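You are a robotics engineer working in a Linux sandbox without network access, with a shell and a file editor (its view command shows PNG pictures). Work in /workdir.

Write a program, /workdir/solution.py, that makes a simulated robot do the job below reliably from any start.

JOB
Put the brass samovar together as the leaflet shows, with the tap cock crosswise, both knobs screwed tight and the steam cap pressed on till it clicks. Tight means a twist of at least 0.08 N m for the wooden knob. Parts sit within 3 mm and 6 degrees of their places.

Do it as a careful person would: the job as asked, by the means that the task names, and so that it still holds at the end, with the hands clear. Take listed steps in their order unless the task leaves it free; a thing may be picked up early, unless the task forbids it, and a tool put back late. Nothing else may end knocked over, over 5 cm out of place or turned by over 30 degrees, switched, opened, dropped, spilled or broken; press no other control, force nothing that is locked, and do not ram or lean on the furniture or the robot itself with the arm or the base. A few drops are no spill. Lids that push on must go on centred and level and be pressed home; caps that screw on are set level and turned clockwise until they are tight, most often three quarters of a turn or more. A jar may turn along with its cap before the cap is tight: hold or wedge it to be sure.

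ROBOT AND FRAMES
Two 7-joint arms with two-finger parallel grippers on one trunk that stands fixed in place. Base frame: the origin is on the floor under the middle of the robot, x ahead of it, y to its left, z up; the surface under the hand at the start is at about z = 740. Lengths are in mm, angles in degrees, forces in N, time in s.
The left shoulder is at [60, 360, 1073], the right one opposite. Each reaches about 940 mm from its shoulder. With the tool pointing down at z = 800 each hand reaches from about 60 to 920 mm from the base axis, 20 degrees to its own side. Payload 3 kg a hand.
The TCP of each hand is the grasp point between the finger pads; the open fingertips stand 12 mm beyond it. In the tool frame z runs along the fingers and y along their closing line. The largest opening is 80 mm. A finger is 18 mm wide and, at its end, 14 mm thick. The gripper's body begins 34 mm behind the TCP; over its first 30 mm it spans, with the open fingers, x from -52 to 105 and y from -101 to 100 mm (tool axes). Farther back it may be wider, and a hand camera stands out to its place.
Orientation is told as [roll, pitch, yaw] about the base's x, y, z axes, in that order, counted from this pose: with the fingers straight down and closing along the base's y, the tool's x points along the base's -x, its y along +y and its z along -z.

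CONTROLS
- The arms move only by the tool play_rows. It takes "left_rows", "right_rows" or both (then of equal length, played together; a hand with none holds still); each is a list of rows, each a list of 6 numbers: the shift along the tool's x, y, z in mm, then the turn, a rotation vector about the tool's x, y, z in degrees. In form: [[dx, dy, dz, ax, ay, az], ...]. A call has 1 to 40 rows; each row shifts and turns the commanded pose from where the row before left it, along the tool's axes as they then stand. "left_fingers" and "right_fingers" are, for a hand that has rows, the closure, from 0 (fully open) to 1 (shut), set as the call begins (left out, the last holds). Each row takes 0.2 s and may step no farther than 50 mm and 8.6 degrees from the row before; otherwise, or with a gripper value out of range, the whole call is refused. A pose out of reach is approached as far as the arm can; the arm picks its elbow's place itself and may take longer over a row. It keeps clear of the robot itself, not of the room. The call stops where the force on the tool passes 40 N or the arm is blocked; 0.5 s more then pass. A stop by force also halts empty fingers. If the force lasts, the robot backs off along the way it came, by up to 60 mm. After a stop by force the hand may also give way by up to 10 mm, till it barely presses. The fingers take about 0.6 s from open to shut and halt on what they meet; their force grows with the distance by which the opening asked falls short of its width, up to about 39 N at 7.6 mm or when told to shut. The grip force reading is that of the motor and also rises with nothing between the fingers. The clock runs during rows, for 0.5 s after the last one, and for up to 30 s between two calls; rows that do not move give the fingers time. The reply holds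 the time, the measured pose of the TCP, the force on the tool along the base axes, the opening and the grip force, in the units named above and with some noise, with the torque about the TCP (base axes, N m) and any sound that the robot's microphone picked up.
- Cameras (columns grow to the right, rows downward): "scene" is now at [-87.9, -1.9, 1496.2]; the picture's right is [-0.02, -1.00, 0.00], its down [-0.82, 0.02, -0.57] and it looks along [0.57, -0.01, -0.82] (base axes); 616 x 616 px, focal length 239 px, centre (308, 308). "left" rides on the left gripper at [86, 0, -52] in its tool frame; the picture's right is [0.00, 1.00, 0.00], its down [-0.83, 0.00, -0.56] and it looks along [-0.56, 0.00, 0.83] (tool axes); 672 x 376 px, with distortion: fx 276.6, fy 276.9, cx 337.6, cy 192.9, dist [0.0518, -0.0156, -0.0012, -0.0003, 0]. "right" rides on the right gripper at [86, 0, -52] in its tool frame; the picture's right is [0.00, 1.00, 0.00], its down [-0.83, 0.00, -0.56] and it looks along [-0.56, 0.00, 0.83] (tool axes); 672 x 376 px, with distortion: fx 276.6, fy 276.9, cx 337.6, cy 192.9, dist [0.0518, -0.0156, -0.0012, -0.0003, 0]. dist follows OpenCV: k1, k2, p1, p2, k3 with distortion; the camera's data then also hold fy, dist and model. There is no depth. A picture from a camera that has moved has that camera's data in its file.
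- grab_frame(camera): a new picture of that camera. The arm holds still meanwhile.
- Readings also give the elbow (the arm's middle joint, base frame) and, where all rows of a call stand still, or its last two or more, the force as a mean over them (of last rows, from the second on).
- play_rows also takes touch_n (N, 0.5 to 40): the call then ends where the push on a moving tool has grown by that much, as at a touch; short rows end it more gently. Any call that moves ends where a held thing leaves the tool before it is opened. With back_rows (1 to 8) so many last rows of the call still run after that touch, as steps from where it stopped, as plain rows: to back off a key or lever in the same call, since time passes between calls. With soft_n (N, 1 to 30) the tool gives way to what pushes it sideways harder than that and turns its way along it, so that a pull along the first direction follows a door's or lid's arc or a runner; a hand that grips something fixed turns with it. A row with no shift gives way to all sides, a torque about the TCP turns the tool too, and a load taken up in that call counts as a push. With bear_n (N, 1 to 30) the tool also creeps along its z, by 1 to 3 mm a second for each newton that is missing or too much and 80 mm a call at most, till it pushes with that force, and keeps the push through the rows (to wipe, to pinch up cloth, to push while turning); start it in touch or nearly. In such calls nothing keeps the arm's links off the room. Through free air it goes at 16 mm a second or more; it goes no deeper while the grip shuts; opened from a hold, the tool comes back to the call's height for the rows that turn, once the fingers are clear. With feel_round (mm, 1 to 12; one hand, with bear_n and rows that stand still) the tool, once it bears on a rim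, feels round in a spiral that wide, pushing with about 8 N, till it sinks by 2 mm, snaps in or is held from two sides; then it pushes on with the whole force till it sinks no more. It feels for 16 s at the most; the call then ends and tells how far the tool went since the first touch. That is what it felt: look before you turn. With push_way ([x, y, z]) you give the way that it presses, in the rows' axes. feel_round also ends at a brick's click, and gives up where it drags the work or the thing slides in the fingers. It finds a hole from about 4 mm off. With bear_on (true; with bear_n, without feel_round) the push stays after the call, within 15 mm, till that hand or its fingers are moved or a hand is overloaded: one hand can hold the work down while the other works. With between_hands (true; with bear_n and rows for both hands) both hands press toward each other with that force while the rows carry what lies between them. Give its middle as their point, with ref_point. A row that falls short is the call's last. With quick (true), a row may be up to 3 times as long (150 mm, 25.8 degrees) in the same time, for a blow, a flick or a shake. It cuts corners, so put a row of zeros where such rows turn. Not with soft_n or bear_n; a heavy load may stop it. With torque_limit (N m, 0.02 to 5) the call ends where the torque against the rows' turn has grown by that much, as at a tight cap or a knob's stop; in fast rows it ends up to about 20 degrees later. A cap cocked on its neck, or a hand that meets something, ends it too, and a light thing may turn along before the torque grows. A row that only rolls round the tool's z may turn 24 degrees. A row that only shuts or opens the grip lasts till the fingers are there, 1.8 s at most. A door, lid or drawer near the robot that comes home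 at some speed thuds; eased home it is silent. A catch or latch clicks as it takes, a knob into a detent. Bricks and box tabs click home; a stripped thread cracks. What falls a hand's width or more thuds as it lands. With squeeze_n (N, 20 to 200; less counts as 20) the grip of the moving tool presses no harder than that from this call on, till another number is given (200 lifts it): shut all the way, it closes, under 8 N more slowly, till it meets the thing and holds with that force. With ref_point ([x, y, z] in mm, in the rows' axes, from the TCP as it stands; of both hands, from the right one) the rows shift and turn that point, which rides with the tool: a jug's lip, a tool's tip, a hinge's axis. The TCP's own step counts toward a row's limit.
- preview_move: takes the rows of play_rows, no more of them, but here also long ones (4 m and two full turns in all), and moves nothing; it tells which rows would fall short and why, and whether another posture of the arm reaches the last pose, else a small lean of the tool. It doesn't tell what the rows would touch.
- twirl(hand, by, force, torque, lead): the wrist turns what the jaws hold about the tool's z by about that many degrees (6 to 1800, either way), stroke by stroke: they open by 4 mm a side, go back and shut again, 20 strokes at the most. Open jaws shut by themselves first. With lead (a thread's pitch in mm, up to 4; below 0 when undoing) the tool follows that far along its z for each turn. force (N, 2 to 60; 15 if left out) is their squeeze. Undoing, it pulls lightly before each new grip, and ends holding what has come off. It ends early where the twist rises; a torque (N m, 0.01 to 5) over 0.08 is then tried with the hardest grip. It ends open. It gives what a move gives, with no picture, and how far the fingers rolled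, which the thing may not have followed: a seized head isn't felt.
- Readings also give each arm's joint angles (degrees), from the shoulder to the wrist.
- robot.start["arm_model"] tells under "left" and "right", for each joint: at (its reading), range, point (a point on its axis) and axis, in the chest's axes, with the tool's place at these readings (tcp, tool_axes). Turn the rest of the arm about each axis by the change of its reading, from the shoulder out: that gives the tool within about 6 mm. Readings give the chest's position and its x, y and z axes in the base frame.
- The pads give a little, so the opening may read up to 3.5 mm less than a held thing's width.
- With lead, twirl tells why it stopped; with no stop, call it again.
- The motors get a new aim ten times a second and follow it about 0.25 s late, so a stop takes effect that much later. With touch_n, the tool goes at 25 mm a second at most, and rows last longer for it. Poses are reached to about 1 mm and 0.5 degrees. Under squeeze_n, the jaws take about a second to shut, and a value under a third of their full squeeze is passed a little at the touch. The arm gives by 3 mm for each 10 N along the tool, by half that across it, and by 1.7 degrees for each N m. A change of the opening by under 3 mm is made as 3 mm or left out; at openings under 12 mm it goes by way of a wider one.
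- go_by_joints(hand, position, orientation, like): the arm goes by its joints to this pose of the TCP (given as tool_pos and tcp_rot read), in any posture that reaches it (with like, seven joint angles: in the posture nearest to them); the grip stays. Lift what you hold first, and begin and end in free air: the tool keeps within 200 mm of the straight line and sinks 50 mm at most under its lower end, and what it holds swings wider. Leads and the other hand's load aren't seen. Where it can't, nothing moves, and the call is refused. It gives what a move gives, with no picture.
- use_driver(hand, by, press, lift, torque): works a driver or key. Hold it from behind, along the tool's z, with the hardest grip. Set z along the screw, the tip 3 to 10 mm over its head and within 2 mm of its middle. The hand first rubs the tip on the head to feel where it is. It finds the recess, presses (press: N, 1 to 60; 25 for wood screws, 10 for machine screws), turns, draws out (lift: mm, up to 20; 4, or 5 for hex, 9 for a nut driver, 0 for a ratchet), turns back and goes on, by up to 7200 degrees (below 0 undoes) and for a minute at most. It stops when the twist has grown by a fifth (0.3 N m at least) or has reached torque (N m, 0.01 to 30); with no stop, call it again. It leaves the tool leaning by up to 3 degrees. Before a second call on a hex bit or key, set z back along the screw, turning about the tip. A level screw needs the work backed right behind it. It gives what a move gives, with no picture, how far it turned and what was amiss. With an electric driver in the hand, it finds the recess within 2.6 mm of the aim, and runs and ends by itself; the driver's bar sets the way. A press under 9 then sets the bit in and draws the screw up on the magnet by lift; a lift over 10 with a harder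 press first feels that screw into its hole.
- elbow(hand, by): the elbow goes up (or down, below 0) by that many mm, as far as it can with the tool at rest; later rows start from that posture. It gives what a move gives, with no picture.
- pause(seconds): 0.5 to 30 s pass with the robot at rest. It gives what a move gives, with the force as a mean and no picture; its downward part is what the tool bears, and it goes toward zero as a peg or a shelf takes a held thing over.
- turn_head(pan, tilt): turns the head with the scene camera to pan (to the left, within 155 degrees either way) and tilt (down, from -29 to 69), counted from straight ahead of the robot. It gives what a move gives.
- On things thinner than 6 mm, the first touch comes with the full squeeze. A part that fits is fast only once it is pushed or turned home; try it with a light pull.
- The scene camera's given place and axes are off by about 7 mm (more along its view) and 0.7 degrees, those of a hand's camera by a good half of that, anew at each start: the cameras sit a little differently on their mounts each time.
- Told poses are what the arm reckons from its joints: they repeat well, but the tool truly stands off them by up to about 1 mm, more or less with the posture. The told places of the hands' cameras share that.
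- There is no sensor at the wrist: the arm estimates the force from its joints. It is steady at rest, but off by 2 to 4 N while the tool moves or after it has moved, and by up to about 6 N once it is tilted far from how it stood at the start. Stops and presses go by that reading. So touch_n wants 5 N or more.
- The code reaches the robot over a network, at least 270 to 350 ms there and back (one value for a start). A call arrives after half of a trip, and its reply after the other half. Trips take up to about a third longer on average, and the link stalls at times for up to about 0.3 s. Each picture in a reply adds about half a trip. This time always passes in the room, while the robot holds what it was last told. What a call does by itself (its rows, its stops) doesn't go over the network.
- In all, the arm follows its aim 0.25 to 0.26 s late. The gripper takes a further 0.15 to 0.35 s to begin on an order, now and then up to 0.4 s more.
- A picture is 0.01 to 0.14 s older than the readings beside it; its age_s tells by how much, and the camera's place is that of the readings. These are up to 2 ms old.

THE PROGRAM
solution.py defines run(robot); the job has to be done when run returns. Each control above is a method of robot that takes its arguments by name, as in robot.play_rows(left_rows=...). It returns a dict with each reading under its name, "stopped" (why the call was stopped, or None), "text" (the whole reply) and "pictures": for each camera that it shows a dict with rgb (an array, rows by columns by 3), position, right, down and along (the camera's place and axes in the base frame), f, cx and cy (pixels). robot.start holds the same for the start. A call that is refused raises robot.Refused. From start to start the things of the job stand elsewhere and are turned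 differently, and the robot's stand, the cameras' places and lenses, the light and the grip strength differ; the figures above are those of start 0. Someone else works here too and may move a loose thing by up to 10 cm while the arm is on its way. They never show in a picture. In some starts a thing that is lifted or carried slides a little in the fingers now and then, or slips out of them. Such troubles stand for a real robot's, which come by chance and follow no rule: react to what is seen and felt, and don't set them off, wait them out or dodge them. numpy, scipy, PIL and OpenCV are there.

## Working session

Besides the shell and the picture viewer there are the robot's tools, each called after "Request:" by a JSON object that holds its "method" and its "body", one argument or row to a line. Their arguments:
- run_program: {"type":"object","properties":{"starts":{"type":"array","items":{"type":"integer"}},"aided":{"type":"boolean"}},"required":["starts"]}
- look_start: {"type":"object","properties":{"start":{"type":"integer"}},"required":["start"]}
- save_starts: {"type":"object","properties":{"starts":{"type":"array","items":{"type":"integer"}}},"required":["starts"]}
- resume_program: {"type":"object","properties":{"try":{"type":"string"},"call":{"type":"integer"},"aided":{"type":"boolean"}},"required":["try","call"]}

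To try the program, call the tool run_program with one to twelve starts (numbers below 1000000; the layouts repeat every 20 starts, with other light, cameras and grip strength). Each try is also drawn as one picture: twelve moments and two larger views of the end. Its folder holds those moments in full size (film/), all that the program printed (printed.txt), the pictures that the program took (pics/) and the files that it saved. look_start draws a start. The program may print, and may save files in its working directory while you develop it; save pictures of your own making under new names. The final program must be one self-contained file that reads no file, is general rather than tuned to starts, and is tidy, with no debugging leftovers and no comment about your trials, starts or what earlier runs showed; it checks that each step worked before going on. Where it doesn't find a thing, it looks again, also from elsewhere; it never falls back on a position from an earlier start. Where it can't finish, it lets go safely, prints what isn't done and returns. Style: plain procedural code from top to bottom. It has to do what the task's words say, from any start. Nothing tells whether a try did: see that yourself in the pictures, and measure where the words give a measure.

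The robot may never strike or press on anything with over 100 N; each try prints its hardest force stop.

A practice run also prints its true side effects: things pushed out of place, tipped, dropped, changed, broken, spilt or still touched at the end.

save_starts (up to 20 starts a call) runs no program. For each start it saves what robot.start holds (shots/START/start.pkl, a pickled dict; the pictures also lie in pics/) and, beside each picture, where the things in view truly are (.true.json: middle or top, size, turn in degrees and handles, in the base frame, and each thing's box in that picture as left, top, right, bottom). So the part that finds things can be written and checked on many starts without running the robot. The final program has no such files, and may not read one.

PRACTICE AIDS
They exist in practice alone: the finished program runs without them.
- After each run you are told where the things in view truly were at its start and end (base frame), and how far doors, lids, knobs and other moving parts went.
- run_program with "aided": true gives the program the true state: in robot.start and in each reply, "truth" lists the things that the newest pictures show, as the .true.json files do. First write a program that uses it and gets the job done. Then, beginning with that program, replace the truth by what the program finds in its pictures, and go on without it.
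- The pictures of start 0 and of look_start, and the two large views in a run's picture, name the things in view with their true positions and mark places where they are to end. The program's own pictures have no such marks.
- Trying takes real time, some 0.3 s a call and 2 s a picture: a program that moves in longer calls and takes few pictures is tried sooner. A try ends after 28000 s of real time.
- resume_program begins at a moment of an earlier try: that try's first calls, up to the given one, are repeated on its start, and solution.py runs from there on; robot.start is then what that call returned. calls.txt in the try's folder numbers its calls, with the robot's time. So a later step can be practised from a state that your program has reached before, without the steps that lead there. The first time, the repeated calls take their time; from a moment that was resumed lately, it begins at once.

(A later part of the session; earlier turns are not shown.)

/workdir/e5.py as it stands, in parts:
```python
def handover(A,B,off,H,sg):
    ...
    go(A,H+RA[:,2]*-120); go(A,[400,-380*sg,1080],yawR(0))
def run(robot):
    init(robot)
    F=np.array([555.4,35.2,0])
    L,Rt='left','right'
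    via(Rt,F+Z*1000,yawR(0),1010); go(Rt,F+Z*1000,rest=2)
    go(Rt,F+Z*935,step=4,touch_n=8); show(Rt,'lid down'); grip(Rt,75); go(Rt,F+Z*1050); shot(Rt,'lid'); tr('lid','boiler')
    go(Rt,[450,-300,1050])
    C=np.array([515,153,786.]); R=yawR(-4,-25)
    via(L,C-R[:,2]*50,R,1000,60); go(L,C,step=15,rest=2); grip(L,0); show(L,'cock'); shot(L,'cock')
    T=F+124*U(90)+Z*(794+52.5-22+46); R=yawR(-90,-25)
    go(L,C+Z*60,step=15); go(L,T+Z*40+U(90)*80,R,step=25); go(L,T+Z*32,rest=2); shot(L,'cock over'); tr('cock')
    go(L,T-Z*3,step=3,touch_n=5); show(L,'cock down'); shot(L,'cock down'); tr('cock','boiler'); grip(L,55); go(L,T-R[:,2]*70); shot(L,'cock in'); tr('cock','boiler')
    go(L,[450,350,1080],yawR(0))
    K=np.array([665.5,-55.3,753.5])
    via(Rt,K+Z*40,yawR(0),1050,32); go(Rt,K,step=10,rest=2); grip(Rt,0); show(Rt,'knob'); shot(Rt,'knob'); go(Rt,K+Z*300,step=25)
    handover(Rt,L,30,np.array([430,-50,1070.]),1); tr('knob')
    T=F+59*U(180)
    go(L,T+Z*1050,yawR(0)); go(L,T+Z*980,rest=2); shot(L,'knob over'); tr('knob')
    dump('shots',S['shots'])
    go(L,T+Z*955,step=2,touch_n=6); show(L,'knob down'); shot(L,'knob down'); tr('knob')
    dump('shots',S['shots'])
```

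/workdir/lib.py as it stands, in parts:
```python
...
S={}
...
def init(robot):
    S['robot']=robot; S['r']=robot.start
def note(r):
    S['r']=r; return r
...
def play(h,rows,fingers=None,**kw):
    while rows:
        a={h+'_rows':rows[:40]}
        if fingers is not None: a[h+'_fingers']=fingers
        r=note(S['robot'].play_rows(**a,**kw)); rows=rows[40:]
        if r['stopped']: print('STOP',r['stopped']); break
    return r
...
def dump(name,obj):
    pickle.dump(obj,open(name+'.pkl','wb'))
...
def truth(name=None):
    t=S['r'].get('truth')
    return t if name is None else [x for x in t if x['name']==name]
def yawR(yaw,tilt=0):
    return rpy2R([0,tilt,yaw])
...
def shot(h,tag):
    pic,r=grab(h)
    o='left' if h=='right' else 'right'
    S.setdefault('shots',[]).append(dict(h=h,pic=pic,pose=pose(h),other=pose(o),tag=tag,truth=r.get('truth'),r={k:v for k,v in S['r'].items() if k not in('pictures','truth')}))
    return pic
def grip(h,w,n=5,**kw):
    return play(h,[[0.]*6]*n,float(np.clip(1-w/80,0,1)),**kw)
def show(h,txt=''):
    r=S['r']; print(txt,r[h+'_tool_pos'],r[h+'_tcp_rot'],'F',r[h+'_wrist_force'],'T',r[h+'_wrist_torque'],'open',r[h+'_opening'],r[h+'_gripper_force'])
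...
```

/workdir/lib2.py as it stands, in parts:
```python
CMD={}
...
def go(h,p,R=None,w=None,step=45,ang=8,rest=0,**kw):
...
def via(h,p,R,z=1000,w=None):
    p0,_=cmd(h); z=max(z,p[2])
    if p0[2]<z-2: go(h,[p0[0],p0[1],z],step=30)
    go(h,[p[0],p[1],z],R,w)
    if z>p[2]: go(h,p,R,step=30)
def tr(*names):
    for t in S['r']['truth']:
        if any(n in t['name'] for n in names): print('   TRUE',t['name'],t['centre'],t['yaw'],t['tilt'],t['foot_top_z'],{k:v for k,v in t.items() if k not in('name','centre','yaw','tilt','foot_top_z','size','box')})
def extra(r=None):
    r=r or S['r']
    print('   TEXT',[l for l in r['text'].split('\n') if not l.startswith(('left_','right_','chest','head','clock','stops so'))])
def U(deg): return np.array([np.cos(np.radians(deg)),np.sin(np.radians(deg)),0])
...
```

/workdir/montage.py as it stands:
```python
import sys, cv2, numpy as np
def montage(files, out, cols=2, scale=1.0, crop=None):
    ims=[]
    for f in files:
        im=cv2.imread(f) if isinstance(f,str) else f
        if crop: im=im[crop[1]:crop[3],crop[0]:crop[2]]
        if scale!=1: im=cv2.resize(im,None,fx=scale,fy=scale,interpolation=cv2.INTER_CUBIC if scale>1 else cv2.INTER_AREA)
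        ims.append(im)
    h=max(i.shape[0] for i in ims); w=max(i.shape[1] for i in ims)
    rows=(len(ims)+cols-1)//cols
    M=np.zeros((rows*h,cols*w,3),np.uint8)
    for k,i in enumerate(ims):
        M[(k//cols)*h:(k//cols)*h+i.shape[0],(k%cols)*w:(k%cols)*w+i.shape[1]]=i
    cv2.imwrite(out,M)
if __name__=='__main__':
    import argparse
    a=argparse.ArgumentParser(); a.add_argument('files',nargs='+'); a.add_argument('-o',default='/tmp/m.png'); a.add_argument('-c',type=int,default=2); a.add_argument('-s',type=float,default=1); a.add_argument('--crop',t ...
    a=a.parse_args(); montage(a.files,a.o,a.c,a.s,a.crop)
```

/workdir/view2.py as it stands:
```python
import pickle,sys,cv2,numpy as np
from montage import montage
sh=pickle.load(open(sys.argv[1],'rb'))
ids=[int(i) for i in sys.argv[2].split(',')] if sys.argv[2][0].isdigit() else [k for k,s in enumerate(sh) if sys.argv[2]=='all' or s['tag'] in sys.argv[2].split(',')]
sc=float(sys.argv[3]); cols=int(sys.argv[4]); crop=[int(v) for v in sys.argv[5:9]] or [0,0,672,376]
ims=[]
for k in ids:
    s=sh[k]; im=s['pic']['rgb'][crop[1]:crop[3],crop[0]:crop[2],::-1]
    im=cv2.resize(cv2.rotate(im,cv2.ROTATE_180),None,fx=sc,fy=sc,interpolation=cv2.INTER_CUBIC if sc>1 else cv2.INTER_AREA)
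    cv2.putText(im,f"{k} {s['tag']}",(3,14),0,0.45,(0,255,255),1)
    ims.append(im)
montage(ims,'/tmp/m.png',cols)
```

Request:
{"method": "resume_program", "body": {
  "try": "runs/006_start24",
  "call": 16,
  "aided": true
}}

```text
start 24: the program ran to its end; ended at 189 s after 73 calls; force stops 0; side effects: none; picture: runs/008_start24/film.png
truly, at the start (base frame, mm): samovar foot middle [555.0, 36.0, 771.0], turned 170.0 degrees; fire grate middle [495.0, 243.0, 753.0], turned 90.0 degrees; samovar boiler middle [701.0, 287.0, 824.0], turned -86.0 degrees; tap cock middle [515.0, 153.0, 769.0], turned 86.0 degrees; samovar lid middle [680.0, -321.0, 754.0], turned -86.0 degrees; samovar crown middle [634.0, -168.0, 760.0], turned -55.0 degrees; small teapot middle [496.0, -454.0, 776.0], turned -152.0 degrees; small teapot lid middle [717.0, -495.0, 755.0], turned 155.0 degrees; wooden knob middle [698.0, -11.0, 751.0], turned -160.0 degrees; wooden knob middle [681.0, -55.0, 751.0], turned 0.0 degrees; steam cap middle [458.0, 142.0, 748.0], turned 179.0 degrees; leaflet middle [940.0, -293.0, 873.0], turned -103.0 degrees
truly, at the end (base frame, mm): samovar foot middle [556.0, 36.0, 771.0], turned 170.0 degrees; samovar boiler middle [552.0, 75.0, 878.0], turned -173.0 degrees; tap cock middle [542.0, 157.0, 855.0], turned 5.0 degrees; samovar lid middle [556.0, 35.0, 927.0], turned -173.0 degrees; samovar crown middle [634.0, -168.0, 760.0], turned -55.0 degrees; small teapot middle [496.0, -454.0, 776.0], turned -152.0 degrees; small teapot lid middle [717.0, -495.0, 755.0], turned 155.0 degrees; wooden knob middle [693.0, 0.0, 751.0], turned 121.0 degrees; wooden knob middle [532.0, -284.0, 751.0], turned -85.0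 degrees; steam cap middle [497.0, 249.0, 748.0], turned -154.0 degrees
   TRUE wooden knob [693.0, 0.0, 751.0] 121.0 92 [735.0, 766.0] {}
   TRUE wooden knob [532.0, -284.0, 751.0] -85.0 92 [736.0, 765.0] {}
STOP stopped in row 9 (left hand): the force on the tool changed by as much as was asked; the commanded pose now lies on the row's line, as far along as the tool got
boiler down [555.2, 35.7, 946.2] [-0.1, 0.0, -44.8] F [0.5, 0.5, -5.0] T [0.02, 0.03, 0.04] open 46.4 32.8
cock [521.9, 470.3, 786.3] [0.0, -25.0, -4.3] F [0.8, 0.2, 1.8] T [-0.05, 0.19, 0.13] open 36.8 33.1
   TRUE tap cock [520.0, 470.0, 769.0] 86.0 1 [740.0, 798.0] {}
   TRUE steam cap [497.0, 249.0, 748.0] -154.0 89 [737.0, 759.0] {}
   TRUE tap cock [555.0, 160.0, 885.0] 0.0 1 [855.0, 914.0] {}
cock down [555.0, 159.4, 868.8] [-0.1, -25.0, -90.0] F [1.0, 1.6, 2.2] T [0.01, 0.22, 0.08] open 36.8 32.8
   TRUE samovar boiler [555.0, 80.0, 878.0] -180.0 3 [788.0, 967.0] {}
   TRUE tap cock [555.0, 160.0, 851.0] 0.0 1 [822.0, 881.0] {}
   TRUE samovar boiler [555.0, 76.0, 878.0] -180.0 0 [794.0, 962.0] {}
   TRUE tap cock [555.0, 158.0, 855.0] -1.0 0 [826.0, 884.0] {}
lid [680.1, -321.5, 767.9] [0.1, -0.1, 93.6] F [0.4, -0.7, 0.6] T [0.13, -0.03, 0.1] open 55.8 33.1
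STOP stopped in row 17 (right hand): the force on the tool changed by as much as was asked; the commanded pose now lies on the row's line, as far along as the tool got
lid down [556.4, 35.9, 944.9] [0.0, 0.0, -0.3] F [1.8, 0.3, 1.5] T [-0.08, 0.02, 0.19] open 55.6 32.2
felt [556.0, 35.4, 943.0] [0.1, -0.3, -0.3] F [0.1, -2.3, 7.9] T [0.16, -0.09, 0.11] open 55.2 31.5
   TEXT ["right joints allow a turn about the tool's z of: [80.0, -280.0]", 'the right tool went since the first touch: [-0.4, -0.3, -1.9]']
go err right [ 555.   35. 1050.] [-0.1  0.5 -3.7] 0.9
   TRUE samovar boiler [552.0, 75.0, 878.0] -173.0 0 [794.0, 962.0] {}
   TRUE samovar lid [556.0, 35.0, 927.0] -173.0 0 [913.0, 942.0] {}
   TRUE small teapot lid [717.0, -495.0, 755.0] 155.0 0 [740.0, 770.0] {}
```

```bash
cd /workdir; tail -2 runs/008_start24/calls.txt
python3 - <<'E'
s=open('e5.py').read()
s=s[:s.index('def run')]
s+='''
def run(robot):
    init(robot)
    F=np.array([555.8,35.3,0])
    L,Rt='left','right'
    K=np.array([532-15.5,-284,753.5])
    via(Rt,K+Z*40,yawR(0),1050,34); shot(Rt,'k'); go(Rt,K,step=10,rest=2); grip(Rt,0); show(Rt,'knob'); go(Rt,K+Z*300,step=25)
    handover(Rt,L,31,np.array([430,-50,1070.]),1); tr('knob')
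    T=F+59*U(187)
    go(L,T+Z*1050,yawR(7)); go(L,T+Z*980,rest=2); shot(L,'knob over'); tr('knob')
    go(L,T+Z*955,step=2,touch_n=6); show(L,'knob down'); shot(L,'knob down'); tr('knob','boiler'); extra()
    dump('shots',S['shots'])
    r=play(L,[[0,0,0,0,0,12.]]*10,bear_n=4,torque_limit=0.1); show(L,'turned'); extra(); shot(L,'turned'); tr('knob','boiler','ar lid')
    for i in range(3):
        r=note(robot.twirl(hand=L,by=360,force=15,torque=0.12,lead=1.0)); show(L,'twirl'); extra(); shot(L,'twirl'); tr('knob','boiler','ar lid')
    dump('shots',S['shots'])
'''
open('e7.py','w').write(s)
E
cat lib.py lib2.py e7.py > solution.py
```

```text
88 188.6 s play_rows
89 189.0 s grab_frame
```

Request:
{"method": "resume_program", "body": {
  "try": "runs/008_start24",
  "call": 89,
  "aided": true
}}

```text
start 24: the program ran to its end; ended at 332 s after 34 calls; force stops 0; side effects: none; picture: runs/009_start24/film.png
truly, at the start (base frame, mm): samovar foot middle [555.0, 36.0, 771.0], turned 170.0 degrees; fire grate middle [495.0, 243.0, 753.0], turned 90.0 degrees; samovar boiler middle [701.0, 287.0, 824.0], turned -86.0 degrees; tap cock middle [515.0, 153.0, 769.0], turned 86.0 degrees; samovar lid middle [680.0, -321.0, 754.0], turned -86.0 degrees; samovar crown middle [634.0, -168.0, 760.0], turned -55.0 degrees; small teapot middle [496.0, -454.0, 776.0], turned -152.0 degrees; small teapot lid middle [717.0, -495.0, 755.0], turned 155.0 degrees; wooden knob middle [698.0, -11.0, 751.0], turned -160.0 degrees; wooden knob middle [681.0, -55.0, 751.0], turned 0.0 degrees; steam cap middle [458.0, 142.0, 748.0], turned 179.0 degrees; leaflet middle [940.0, -293.0, 873.0], turned -103.0 degrees
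truly, at the end (base frame, mm): samovar foot middle [556.0, 36.0, 771.0], turned 170.0 degrees; samovar boiler middle [546.0, 76.0, 878.0], turned -167.0 degrees; tap cock middle [515.0, 153.0, 769.0], turned 86.0 degrees; samovar lid middle [556.0, 38.0, 927.0], turned 177.0 degrees; samovar crown middle [634.0, -168.0, 760.0], turned -55.0 degrees; small teapot middle [496.0, -454.0, 776.0], turned -152.0 degrees; small teapot lid middle [717.0, -495.0, 755.0], turned 155.0 degrees; wooden knob middle [697.0, -6.0, 751.0], turned 172.0 degrees; wooden knob middle [496.0, 27.0, 941.0], turned -86.0 degrees
.0, -90.2] F [2.5, -1.9, 0.6] T [0.09, 0.08, 0.27] open 19.2 32.4
A [430.0, -49.8, 1070.3] [0.0, -44.9, 89.9] F [-2.6, 0.8, -1.5] T [0.17, -0.02, 0.19] open 12.4 32.9
A open [429.5, -25.8, 1089.8] [0.1, -45.0, -90.2] F [0.2, -2.1, 0.6] T [0.12, 0.04, 0.21] open 19.2 33.3
   TRUE wooden knob [429.0, 5.0, 1122.0] -61.0 47 [1100.0, 1144.0] {}
   TRUE wooden knob [497.0, 28.0, 963.0] 28.0 2 [945.0, 981.0] {}
STOP stopped in row 8 (left hand): the force on the tool changed by as much as was asked; the commanded pose now lies on the row's line, as far along as the tool got
knob down [496.7, 28.3, 968.7] [-0.1, 0.0, 7.0] F [0.9, -0.1, 2.0] T [-0.09, 0.18, 0.05] open 19.2 33.2
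   TRUE samovar boiler [546.0, 76.0, 878.0] -167.0 0 [794.0, 962.0] {}
   TRUE wooden knob [497.0, 28.0, 953.0] 28.0 2 [935.0, 971.0] {}
   TEXT ["left joints allow a turn about the tool's z of: [290.0, -60.0]", "stopped in row 8 (left hand): the force on the tool changed by as much as was asked; the commanded pose now lies on the row's line, as far along as the tool got"]
turned [497.3, 28.0, 962.1] [0.0, 0.1, -113.2] F [0.1, 1.3, 0.0] T [-0.06, 0.05, 0.0] open 19.4 33.0
   TEXT ["left joints allow a turn about the tool's z of: [170.0, -180.0]"]
   TRUE samovar boiler [546.0, 76.0, 878.0] -167.0 0 [794.0, 962.0] {}
   TRUE samovar lid [555.0, 38.0, 927.0] -178.0 0 [913.0, 942.0] {}
   TRUE wooden knob [496.0, 27.0, 946.0] -86.0 2 [928.0, 964.0] {}
twirl [497.6, 28.5, 962.0] [0.0, 0.0, -113.3] F [0.2, 1.1, 1.1] T [0.07, 0.03, 0.02] open 31.2 0.1
   TEXT ['fingers rolled: 360.0', 'strokes: 4']
   TRUE samovar boiler [546.0, 76.0, 878.0] -167.0 0 [794.0, 962.0] {}
   TRUE samovar lid [556.0, 38.0, 927.0] 178.0 0 [913.0, 942.0] {}
   TRUE wooden knob [496.0, 27.0, 941.0] -86.0 0 [924.0, 959.0] {}
twirl [496.5, 28.8, 962.1] [-0.1, 0.0, -113.6] F [0.8, -0.2, -0.3] T [0.12, 0.07, 0.05] open 31.2 0.1
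   TEXT ['fingers rolled: 360.0', 'strokes: 4']
   TRUE samovar boiler [546.0, 76.0, 878.0] -167.0 0 [794.0, 962.0] {}
   TRUE samovar lid [556.0, 38.0, 927.0] 177.0 0 [913.0, 942.0] {}
   TRUE wooden knob [495.0, 27.0, 941.0] -86.0 0 [924.0, 959.0] {}
twirl [497.7, 29.1, 962.6] [-0.4, -0.4, -114.0] F [0.4, 0.2, -0.9] T [-0.09, 0.0, -0.06] open 31.2 0.0
   TEXT ['fingers rolled: 360.0', 'strokes: 4']
   TRUE samovar boiler [546.0, 76.0, 878.0] -167.0 0 [794.0, 962.0] {}
   TRUE samovar lid [556.0, 38.0, 927.0] 177.0 0 [913.0, 942.0] {}
   TRUE wooden knob [496.0, 27.0, 941.0] -86.0 0 [924.0, 959.0] {}
```

```bash
cd /workdir; d=$(ls -d runs/* | tail -1); cut -c1-400 $d/printed.txt | grep -v -e '693.0, 0.0' -e teapot | head -30; tail -12 $d/calls.txt;  python3 view2.py $d/shots.pkl all 0.8 5 150 0 525 376
```

```text
knob [516.7, -284.2, 753.1] [-0.2, 0.2, 0.1] F [-0.9, -1.4, 1.4] T [0.13, -0.1, 0.17] open 12.4 33.0
A at H [430.2, -49.6, 1070.5] [0.0, -45.0, 89.8] F [-1.2, 0.7, -1.8] T [0.27, -0.25, 0.07] open 12.4 32.9
B at [429.7, -25.6, 1089.9] [0.1, -45.0, -90.2] F [0.2, -1.7, 0.6] T [0.12, 0.14, 0.23] open 39.8 0.0
A [430.6, -50.0, 1070.3] [0.0, -44.9, 89.8] F [-0.1, 1.2, -1.5] T [0.15, -0.09, 0.08] open 12.4 32.6
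   TEXT ["left joints allow a turn about the tool's z of: [200.0, -200.0]"]
B shut [430.3, -25.6, 1089.7] [0.2, -45.0, -90.2] F [2.5, -1.9, 0.6] T [0.09, 0.08, 0.27] open 19.2 32.4
A [430.0, -49.8, 1070.3] [0.0, -44.9, 89.9] F [-2.6, 0.8, -1.5] T [0.17, -0.02, 0.19] open 12.4 32.9
A open [429.5, -25.8, 1089.8] [0.1, -45.0, -90.2] F [0.2, -2.1, 0.6] T [0.12, 0.04, 0.21] open 19.2 33.3
   TRUE wooden knob [429.0, 5.0, 1122.0] -61.0 47 [1100.0, 1144.0] {}
   TRUE wooden knob [497.0, 28.0, 963.0] 28.0 2 [945.0, 981.0] {}
STOP stopped in row 8 (left hand): the force on the tool changed by as much as was asked; the commanded pose now lies on the row's line, as far along as the tool got
knob down [496.7, 28.3, 968.7] [-0.1, 0.0, 7.0] F [0.9, -0.1, 2.0] T [-0.09, 0.18, 0.05] open 19.2 33.2
   TRUE samovar boiler [546.0, 76.0, 878.0] -167.0 0 [794.0, 962.0] {}
   TRUE wooden knob [497.0, 28.0, 953.0] 28.0 2 [935.0, 971.0] {}
   TEXT ["left joints allow a turn about the tool's z of: [290.0, -60.0]", "stopped in row 8 (left hand): the force on the tool changed by as much as was asked; the commanded pose now lies on the row's line, as far along as the tool got"]
turned [497.3, 28.0, 962.1] [0.0, 0.1, -113.2] F [0.1, 1.3, 0.0] T [-0.06, 0.05, 0.0] open 19.4 33.0
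   TEXT ["left joints allow a turn about the tool's z of: [170.0, -180.0]"]
   TRUE samovar boiler [546.0, 76.0, 878.0] -167.0 0 [794.0, 962.0] {}
   TRUE samovar lid [555.0, 38.0, 927.0] -178.0 0 [913.0, 942.0] {}
   TRUE wooden knob [496.0, 27.0, 946.0] -86.0 2 [928.0, 964.0] {}
twirl [497.6, 28.5, 962.0] [0.0, 0.0, -113.3] F [0.2, 1.1, 1.1] T [0.07, 0.03, 0.02] open 31.2 0.1
   TEXT ['fingers rolled: 360.0', 'strokes: 4']
   TRUE samovar boiler [546.0, 76.0, 878.0] -167.0 0 [794.0, 962.0] {}
   TRUE samovar lid [556.0, 38.0, 927.0] 178.0 0 [913.0, 942.0] {}
   TRUE wooden knob [496.0, 27.0, 941.0] -86.0 0 [924.0, 959.0] {}
twirl [496.5, 28.8, 962.1] [-0.1, 0.0, -113.6] F [0.8, -0.2, -0.3] T [0.12, 0.07, 0.05] open 31.2 0.1
   TEXT ['fingers rolled: 360.0', 'strokes: 4']
   TRUE samovar boiler [546.0, 76.0, 878.0] -167.0 0 [794.0, 962.0] {}
   TRUE samovar lid [556.0, 38.0, 927.0] 177.0 0 [913.0, 942.0] {}
   TRUE wooden knob [495.0, 27.0, 941.0] -86.0 0 [924.0, 959.0] {}
112 236.8 s play_rows
113 237.1 s grab_frame
114 239.7 s play_rows
115 240.1 s grab_frame
116 243.1 s play_rows
117 243.4 s grab_frame
118 271.6 s twirl
119 271.9 s grab_frame
120 301.4 s twirl
121 301.7 s grab_frame
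122 330.9 s twirl
123 331.3 s grab_frame
```

View /tmp/m.png

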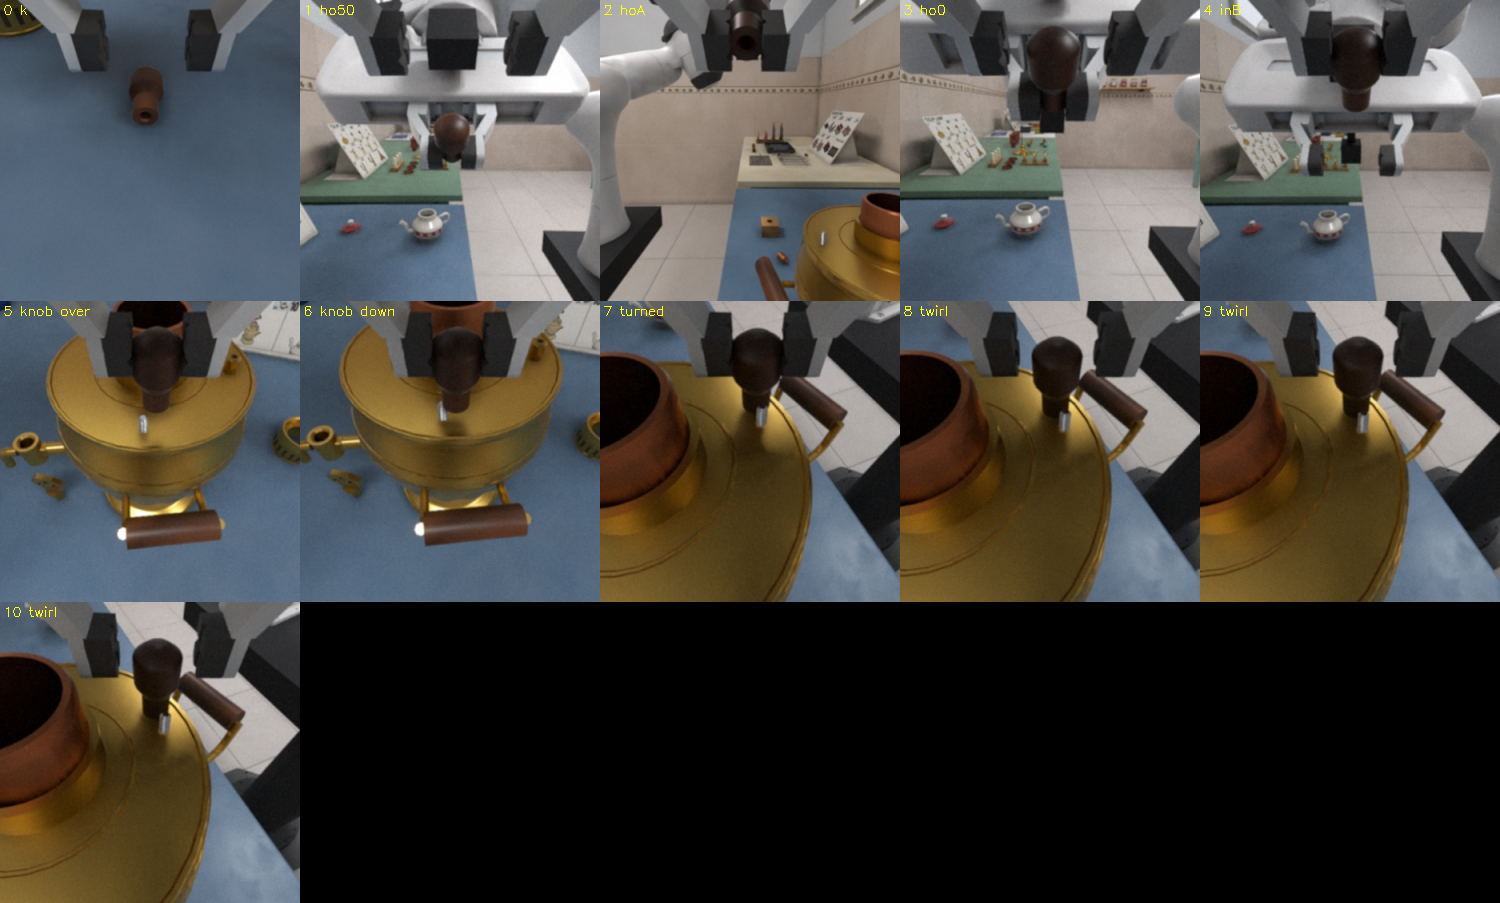

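```bash
cd /workdir; ls runs/009_start24/film runs/008_start24/film; paste <(sed -n 14,34p runs/008_start24/calls.txt) <(sed -n 14,34p runs/009_start24/calls.txt); paste <(sed -n 85,90p runs/008_start24/calls.txt) <(sed -n 85,90p runs/009_start24/calls.txt); python3 montage.py runs/009_start24/film.png -c 1 -s 0.7
```

```text
runs/008_start24/film:
00_0s.png
01_11s.png
02_30s.png
03_41s.png
04_58s.png
05_69s.png
06_88s.png
07_100s.png
08_122s.png
09_137s.png
10_163s.png
11_189s.png

runs/009_start24/film:
00_26s.png
01_43s.png
02_56s.png
03_73s.png
04_91s.png
05_109s.png
06_122s.png
07_146s.png
08_186s.png
09_221s.png
10_272s.png
11_332s.png
14 24.5 s play_rows	14 24.5 s play_rows
15 25.9 s play_rows	15 25.9 s play_rows
16 26.2 s grab_frame	16 26.2 s grab_frame
17 30.2 s play_rows	17 30.2 s play_rows
18 31.7 s play_rows	18 31.7 s play_rows
19 33.5 s play_rows	19 33.5 s play_rows
20 35.7 s play_rows	20 35.7 s play_rows
21 37.4 s play_rows	21 37.3 s play_rows
22 39.8 s play_rows	22 39.8 s play_rows
23 41.1 s play_rows	23 41.0 s play_rows
24 42.9 s play_rows	24 42.8 s play_rows
25 45.1 s play_rows	25 45.1 s play_rows
26 46.4 s play_rows	26 46.3 s play_rows
27 47.4 s play_rows	27 47.3 s play_rows
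28 50.4 s play_rows	28 50.4 s play_rows
29 51.9 s play_rows	29 51.8 s play_rows
30 53.9 s play_rows	30 53.9 s play_rows
31 56.2 s play_rows	31 55.9 s play_rows
32 57.8 s play_rows	32 57.5 s play_rows
33 61.8 s play_rows	33 61.5 s play_rows
34 63.2 s play_rows	34 63.0 s play_rows
85 167.1 s play_rows	85 168.2 s play_rows
86 184.5 s play_rows	86 185.6 s play_rows
87 187.2 s play_rows	87 188.7 s play_rows
88 188.6 s play_rows	88 190.2 s play_rows
89 189.0 s grab_frame	89 190.6 s grab_frame
	90 191.8 s play_rows
```

View /tmp/m.png

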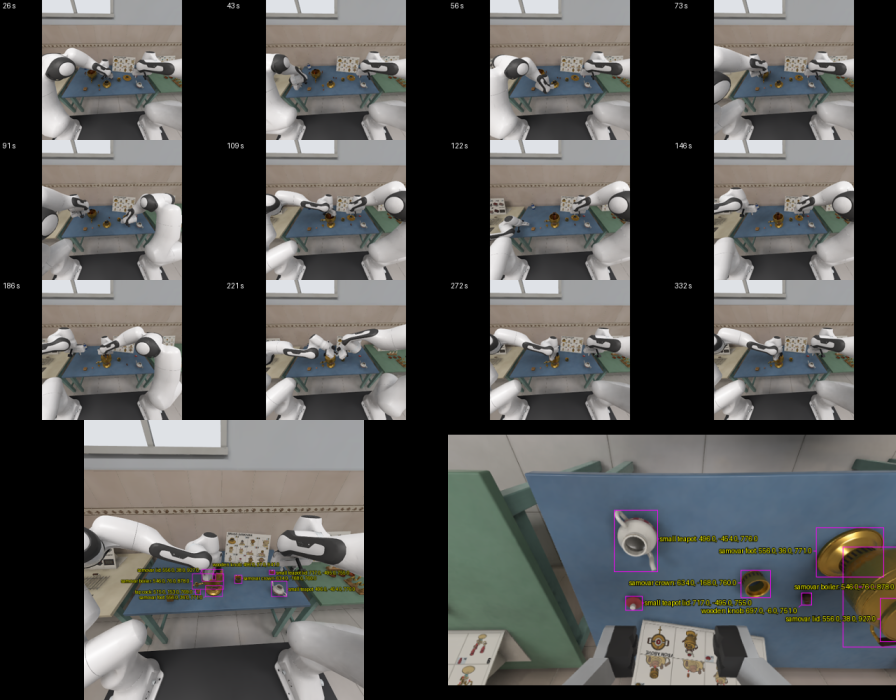

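```bash
cd /workdir; python3 montage.py runs/009_start24/film/01_43s.png runs/008_start24/film/03_41s.png runs/009_start24/film/06_122s.png runs/008_start24/film/08_122s.png -c 2 -s 2 --crop 40 230 400 430; ls runs/009_start24/pics | head -20
```

```text
118_right.json
118_right.png
123_right.json
123_right.png
131_left.json
131_left.png
132_right.json
132_right.png
135_left.json
135_left.png
140_left.json
140_left.png
146_left.json
146_left.png
148_left.json
148_left.png
150_left.json
150_left.png
153_left.json
153_left.png
```

View /tmp/m.png

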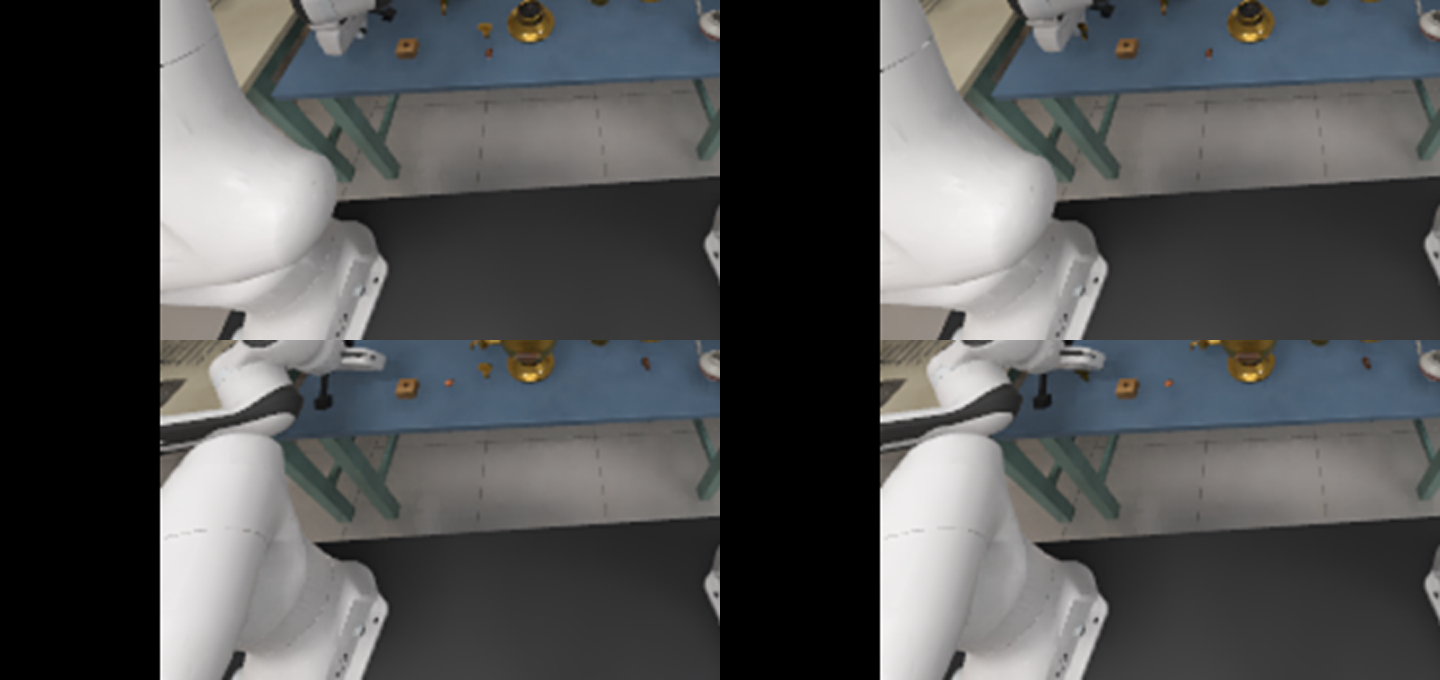

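```bash
cd /workdir
python3 - <<'E'
s=open('e5.py').read()
s=s[:s.index('def run')]
s+='''
def lidpose():
    t=truth('samovar lid')[0]; return np.array(t['centre'][:2]+[0.]),t['yaw']
def run(robot):
    init(robot)
    L,Rt='left','right'
    F,yaw=lidpose(); print(F,yaw)
    K=np.array([532-15.5,-284,753.5])
    via(Rt,K+Z*40,yawR(0),1050,34); go(Rt,K,step=10,rest=2); grip(Rt,0); show(Rt,'knob'); go(Rt,K+Z*300,step=25)
    handover(Rt,L,31,np.array([430,-50,1070.]),1)
    T=F+59*U(yaw)
    go(L,T+Z*1050,yawR(100)); go(L,T+Z*975,rest=2); shot(L,'knob over'); tr('knob','ar lid')
    go(L,T+Z*955,step=2,touch_n=6); show(L,'knob down'); shot(L,'knob down'); tr('knob','ar lid'); extra()
    dump('shots',S['shots'])
    done=False
    for k in range(8):
        for j in range(2):
            r=play(L,[[0,0,0,0,0,12.]]*10,bear_n=4,torque_limit=0.1); show(L,'turned'); extra(); tr('knob')
            if r['stopped']: done=True; break
        shot(L,'turned'); tr('boiler','ar lid')
        if done: break
        grip(L,29,3); play(L,[[0,0,0,0,0,-24.]]*10); grip(L,0,4); show(L,'regrip')
    r=note(robot.twirl(hand=L,by=180,force=15,torque=0.12,lead=1.0)); show(L,'twirl'); extra(); shot(L,'twirl'); tr('knob','boiler','ar lid')
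    dump('shots',S['shots'])
    CMD.clear()
    go(L,T+Z*1050); go(L,[450,250,1050],yawR(-60))
    P=np.array([497,249,753.])-U(-60)*(11.5+3)
    go(L,P+Z*40,w=30); shot(L,'cap'); tr('cap'); go(L,P,step=10,rest=2); grip(L,0); show(L,'cap'); shot(L,'cap'); go(L,P+Z*300,step=25)
    handover(L,Rt,23.5,np.array([430,50,1070.]),-1); tr('cap')
    go(Rt,F+Z*1080,yawR(60)); shot(Rt,'lid'); F,yaw=lidpose()
    T=F+58*U(yaw+90)
    go(Rt,T+Z*1050,yawR(yaw+270-360 if yaw>0 else yaw+270)); go(Rt,T+Z*965,rest=2); shot(Rt,'cap over'); tr('cap','ar lid')
    go(Rt,T+Z*935,step=2,touch_n=6); show(Rt,'cap down'); shot(Rt,'cap down'); tr('cap','ar lid','boiler'); extra()
    dump('shots',S['shots'])
    for n in (8,12,16,20,25,30):
        r=play(Rt,[[0.]*6]*8,bear_n=n); show(Rt,'bear %d'%n); extra(); tr('cap','ar lid','boiler')
        if 'click' in r['text']: break
    shot(Rt,'pressed'); grip(Rt,30); CMD.clear(); go(Rt,T+Z*1030); shot(Rt,'end'); tr('cap','ar lid','boiler')
    dump('shots',S['shots'])
'''
open('e7.py','w').write(s)
E
cat lib.py lib2.py e7.py > solution.py
```

```text
(no output)
```

Request:
{"method": "resume_program", "body": {
  "try": "runs/008_start24",
  "call": 89,
  "aided": true
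}}

```text
start 24: the program ran to its end; ended at 340 s after 74 calls; force stops 0; side effects: none; picture: runs/010_start24/film.png
truly, at the start (base frame, mm): samovar foot middle [555.0, 36.0, 771.0], turned 170.0 degrees; fire grate middle [495.0, 243.0, 753.0], turned 90.0 degrees; samovar boiler middle [701.0, 287.0, 824.0], turned -86.0 degrees; tap cock middle [515.0, 153.0, 769.0], turned 86.0 degrees; samovar lid middle [680.0, -321.0, 754.0], turned -86.0 degrees; samovar crown middle [634.0, -168.0, 760.0], turned -55.0 degrees; small teapot middle [496.0, -454.0, 776.0], turned -152.0 degrees; small teapot lid middle [717.0, -495.0, 755.0], turned 155.0 degrees; wooden knob middle [698.0, -11.0, 751.0], turned -160.0 degrees; wooden knob middle [681.0, -55.0, 751.0], turned 0.0 degrees; steam cap middle [458.0, 142.0, 748.0], turned 179.0 degrees; leaflet middle [940.0, -293.0, 873.0], turned -103.0 degrees
truly, at the end (base frame, mm): samovar foot middle [556.0, 36.0, 771.0], turned 170.0 degrees; samovar boiler middle [546.0, 74.0, 878.0], turned -165.0 degrees; tap cock middle [515.0, 153.0, 769.0], turned 86.0 degrees; samovar lid middle [556.0, 35.0, 927.0], turned -172.0 degrees; samovar crown middle [634.0, -168.0, 760.0], turned -55.0 degrees; small teapot middle [496.0, -454.0, 776.0], turned -152.0 degrees; small teapot lid middle [717.0, -495.0, 755.0], turned 155.0 degrees; wooden knob middle [697.0, -6.0, 751.0], turned 172.0 degrees; wooden knob middle [499.0, 27.0, 946.0], turned -137.0 degrees; steam cap middle [564.0, -21.0, 936.0], turned 122.0 degrees
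   TEXT ["right joints allow a turn about the tool's z of: [210.0, -160.0]"]
   TRUE samovar boiler [547.0, 75.0, 878.0] -168.0 0 [794.0, 963.0] {}
   TRUE samovar lid [555.0, 36.0, 928.0] -179.0 0 [913.0, 942.0] {}
   TRUE steam cap [556.0, -21.0, 937.0] 118.0 2 [925.0, 948.0] {}
bear 12 [556.5, -21.0, 943.8] [-0.4, -0.3, 92.1] F [-2.1, -1.8, 12.3] T [0.21, -0.07, 0.05] open 14.8 33.1
   TEXT ["right joints allow a turn about the tool's z of: [210.0, -160.0]"]
   TRUE samovar boiler [547.0, 75.0, 878.0] -168.0 0 [794.0, 963.0] {}
   TRUE samovar lid [555.0, 35.0, 928.0] -179.0 0 [913.0, 943.0] {}
   TRUE steam cap [556.0, -21.0, 936.0] 118.0 1 [925.0, 948.0] {}
bear 16 [556.6, -20.9, 943.7] [-0.5, -0.3, 92.1] F [-2.8, -2.6, 15.8] T [0.21, -0.06, 0.05] open 14.8 33.0
   TEXT ["right joints allow a turn about the tool's z of: [210.0, -160.0]"]
   TRUE samovar boiler [547.0, 75.0, 878.0] -168.0 0 [794.0, 963.0] {}
   TRUE samovar lid [555.0, 35.0, 928.0] -179.0 0 [913.0, 943.0] {}
   TRUE steam cap [556.0, -21.0, 936.0] 118.0 1 [925.0, 948.0] {}
bear 20 [556.2, -20.2, 942.3] [-0.3, -0.2, 92.1] F [-5.1, -4.1, 19.0] T [0.21, -0.05, 0.2] open 14.4 32.6
   TEXT ["right joints allow a turn about the tool's z of: [210.0, -160.0]", 'heard: snap']
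   TRUE samovar boiler [546.0, 75.0, 878.0] -168.0 0 [794.0, 962.0] {}
   TRUE samovar lid [555.0, 36.0, 928.0] -179.0 0 [913.0, 942.0] {}
   TRUE steam cap [556.0, -20.0, 936.0] 117.0 0 [924.0, 947.0] {}
bear 25 [556.6, -20.6, 942.2] [-0.5, -0.4, 92.1] F [-5.4, -4.6, 24.2] T [0.21, -0.1, 0.2] open 14.4 32.4
   TEXT ["right joints allow a turn about the tool's z of: [210.0, -160.0]"]
   TRUE samovar boiler [546.0, 75.0, 878.0] -167.0 0 [794.0, 963.0] {}
   TRUE samovar lid [555.0, 35.0, 928.0] -178.0 0 [913.0, 943.0] {}
   TRUE steam cap [556.0, -21.0, 935.0] 117.0 0 [924.0, 947.0] {}
bear 30 [557.0, -20.8, 942.1] [-0.5, -0.4, 92.1] F [-6.7, -6.1, 29.7] T [0.19, -0.07, 0.2] open 14.4 32.8
   TEXT ["right joints allow a turn about the tool's z of: [210.0, -160.0]"]
   TRUE samovar boiler [546.0, 75.0, 878.0] -167.0 0 [793.0, 963.0] {}
   TRUE samovar lid [555.0, 35.0, 928.0] -178.0 0 [913.0, 943.0] {}
   TRUE steam cap [557.0, -21.0, 935.0] 117.0 0 [924.0, 947.0] {}
go err right [ 556.  -21. 1030.] [ -1.2  -0.8 -17. ] 0.6
   TRUE samovar boiler [546.0, 74.0, 878.0] -165.0 0 [794.0, 962.0] {}
   TRUE samovar lid [556.0, 35.0, 927.0] -172.0 0 [913.0, 942.0] {}
   TRUE steam cap [564.0, -21.0, 936.0] 122.0 0 [924.0, 947.0] {}
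```

```bash
cd /workdir; d=$(ls -d runs/* | tail -1); cut -c1-260 $d/printed.txt | grep -v -e ', 751.0\]' -e teapot | sed -e "s/\"[a-z]* joints allow[^\"]*\",\?//" | grep -v 'TEXT \[\]' | head -60;  python3 view2.py $d/shots.pkl all 0.6 8 150 0 525 376
```

```text
[555.  38.   0.] -177.0
knob [516.6, -284.1, 753.1] [0.2, -0.1, 0.1] F [0.4, -0.1, 1.3] T [0.0, -0.09, 0.11] open 12.2 32.8
A at H [430.6, -49.8, 1070.1] [0.2, -45.1, 89.8] F [-1.6, 0.8, -2.1] T [0.31, -0.35, 0.06] open 12.0 33.0
B at [429.2, -25.5, 1090.4] [0.0, -45.1, -89.9] F [0.2, -1.4, 1.0] T [0.09, 0.15, 0.12] open 39.8 0.0
A [430.6, -49.9, 1070.1] [0.2, -45.1, 89.8] F [-0.8, 0.5, -1.6] T [0.26, -0.07, 0.13] open 12.0 33.4
B shut [430.0, -25.6, 1090.3] [0.1, -45.1, -89.9] F [2.5, -1.1, 1.0] T [0.03, 0.06, 0.19] open 19.2 33.2
A [429.9, -49.7, 1070.0] [0.2, -45.1, 89.9] F [-2.9, 0.3, -1.4] T [0.26, -0.15, 0.15] open 12.0 32.7
A open [429.2, -25.6, 1090.4] [0.0, -45.1, -89.9] F [0.0, -1.0, 1.1] T [0.0, 0.03, 0.13] open 19.2 33.2
   TRUE samovar lid [555.0, 38.0, 927.0] -177.0 0 [913.0, 942.0] {}
   TRUE wooden knob [495.0, 34.0, 958.0] 119.0 1 [941.0, 976.0] {}
STOP stopped in row 7 (left hand): the force on the tool changed by as much as was asked; the commanded pose now lies on the row's line, as far along as the tool got
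knob down [496.0, 34.6, 967.5] [0.1, 0.0, 100.1] F [0.4, 0.1, 0.1] T [0.0, 0.05, 0.02] open 19.2 32.3
   TRUE samovar lid [554.0, 38.0, 927.0] -177.0 0 [913.0, 942.0] {}
   TRUE wooden knob [496.0, 34.0, 951.0] 119.0 1 [933.0, 968.0] {}
   TEXT [ "stopped in row 7 (left hand): the force on the tool changed by as much as was asked; the commanded pose now lies on the row's line, as far along as the tool got"]
turned [495.9, 34.9, 963.7] [0.1, 0.1, 68.1] F [2.1, 1.0, -0.8] T [0.0, 0.04, 0.06] open 19.2 32.9
   TEXT ['left hand out of reach, approached as far as the arm can: row 3 (row 3: joint 7 at its end (1 is at the shoulder); short by 0.0 mm and 4.0 degrees)', ]
   TRUE wooden knob [496.0, 35.0, 947.0] 87.0 1 [929.0, 964.0] {}
turned [495.8, 34.7, 963.7] [0.1, 0.1, 68.2] F [2.0, 0.9, -1.3] T [-0.07, 0.14, 0.05] open 19.2 33.4
   TEXT ['left hand out of reach, approached as far as the arm can: row 1 (row 1: joint 7 at its end (1 is at the shoulder); short by 0.0 mm and 12.0 degrees)', ]
   TRUE wooden knob [495.0, 34.0, 947.0] 87.0 0 [929.0, 964.0] {}
   TRUE samovar boiler [546.0, 76.0, 878.0] -167.0 0 [794.0, 962.0] {}
   TRUE samovar lid [554.0, 37.0, 928.0] -177.0 0 [913.0, 943.0] {}
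regrip [495.9, 34.7, 964.1] [0.1, 0.2, -52.0] F [2.8, 1.2, 0.8] T [-0.15, 0.17, -0.01] open 19.2 32.7
STOP stopped in row 6 (left hand): the torque grew by the amount asked; the commanded pose is now the measured one
turned [496.2, 35.0, 964.0] [0.0, 0.1, -101.3] F [1.3, 0.7, 1.2] T [-0.05, 0.12, -0.04] open 19.2 32.7
   TEXT [ 'stopped in row 6 (left hand): the torque grew by the amount asked; the commanded pose is now the measured one']
   TRUE wooden knob [496.0, 35.0, 946.0] 37.0 0 [929.0, 964.0] {}
   TRUE samovar boiler [546.0, 76.0, 878.0] -167.0 0 [794.0, 962.0] {}
   TRUE samovar lid [554.0, 37.0, 927.0] -177.0 0 [913.0, 942.0] {}
twirl [496.1, 35.1, 963.4] [-0.3, 0.2, -101.5] F [0.4, 1.0, 0.8] T [0.0, -0.03, -0.02] open 31.6 0.0
   TEXT ['fingers rolled: 180.0', 'strokes: 3']
   TRUE samovar boiler [546.0, 76.0, 878.0] -167.0 0 [794.0, 962.0] {}
   TRUE samovar lid [554.0, 37.0, 927.0] -178.0 0 [913.0, 942.0] {}
   TRUE wooden knob [496.0, 35.0, 946.0] -143.0 0 [928.0, 963.0] {}
   TRUE steam cap [498.0, 247.0, 748.0] -154.0 89 [737.0, 759.0] {}
cap [490.4, 261.1, 752.5] [0.1, -0.1, -60.0] F [0.7, 0.0, -0.2] T [0.12, 0.09, 0.08] open 14.2 33.2
A at H [429.8, 50.6, 1070.0] [0.4, -45.0, -90.1] F [1.6, -0.5, -0.2] T [-0.07, 0.22, 0.06] open 14.2 32.9
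B at [429.6, 30.6, 1083.8] [-0.2, -44.9, 90.0] F [-1.0, 0.9, -1.6] T [0.24, -0.26, 0.36] open 40.0 0.1
A [429.7, 50.6, 1070.0] [0.4, -45.0, -90.1] F [1.8, -1.4, 0.5] T [0.02, 0.19, 0.08] open 14.2 32.6
B shut [429.6, 30.6, 1083.8] [-0.1, -45.0, 90.0] F [-1.0, 0.8, -1.6] T [0.24, -0.26, 0.36] open 14.8 32.9
A [429.7, 50.6, 1070.0] [0.4, -45.0, -90.1] F [1.8, -1.5, 0.5] T [0.04, 0.17, 0.08] open 14.2 33.4
A open [429.6, 30.6, 1083.8] [-0.2, -44.9, 90.0] F [-1.0, 0.8, -1.7] T [0.26, -0.25, 0.35] open 14.8 33.0
   TRUE steam cap [429.0, -6.0, 1121.0] 124.0 44 [1105.0, 1136.0] {}
   TRUE samovar lid [554.0, 37.0, 927.0] -178.0 0 [913.0, 942.0] {}
   TRUE steam cap [556.0, -22.0, 957.0] 118.0 2 [945.0, 969.0] {}
STOP stopped in row 8 (right hand): the force on the tool changed by as much as was asked; the commanded pose now lies on the row's line, as far along as the tool got
cap down [556.4, -21.5, 954.0] [0.0, -0.1, 92.1] F [0.7, -1.2, -0.4] T [0.26, -0.12, 0.17] open 14.8 33.6
   TRUE samovar boiler [546.0, 76.0, 878.0] -167.0 0 [794.0, 962.0] {}
   TRUE samovar lid [554.0, 37.0, 927.0] -178.0 0 [913.0, 942.0] {}
   TRUE steam cap [556.0, -21.0, 947.0] 118.0 2 [935.0, 958.0] {}
   TEXT [ "stopped in row 8 (right hand): the force on the tool changed by as much as was asked; the commanded pose now lies on the row's line, as far along as the tool got"]
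bear 8 [556.3, -20.9, 944.0] [-0.3, -0.2, 92.1] F [-2.2, -1.2, 8.7] T [0.22, -0.08, 0.03] open 14.8 32.8
   TRUE samovar boiler [547.0, 75.0, 878.0] -168.0 0 [794.0, 963.0] {}
   TRUE samovar lid [555.0, 36.0, 928.0] -179.0 0 [913.0, 942.0] {}
   TRUE steam cap [556.0, -21.0, 937.0] 118.0 2 [925.0, 948.0] {}
bear 12 [556.5, -21.0, 943.8] [-0.4, -0.3, 92.1] F [-2.1, -1.8, 12.3] T [0.21, -0.07, 0.05] open 14.8 33.1
   TRUE samovar boiler [547.0, 75.0, 878.0] -168.0 0 [794.0, 963.0] {}
   TRUE samovar lid [555.0, 35.0, 928.0] -179.0 0 [913.0, 943.0] {}
   TRUE steam cap [556.0, -21.0, 936.0] 118.0 1 [925.0, 948.0] {}
```

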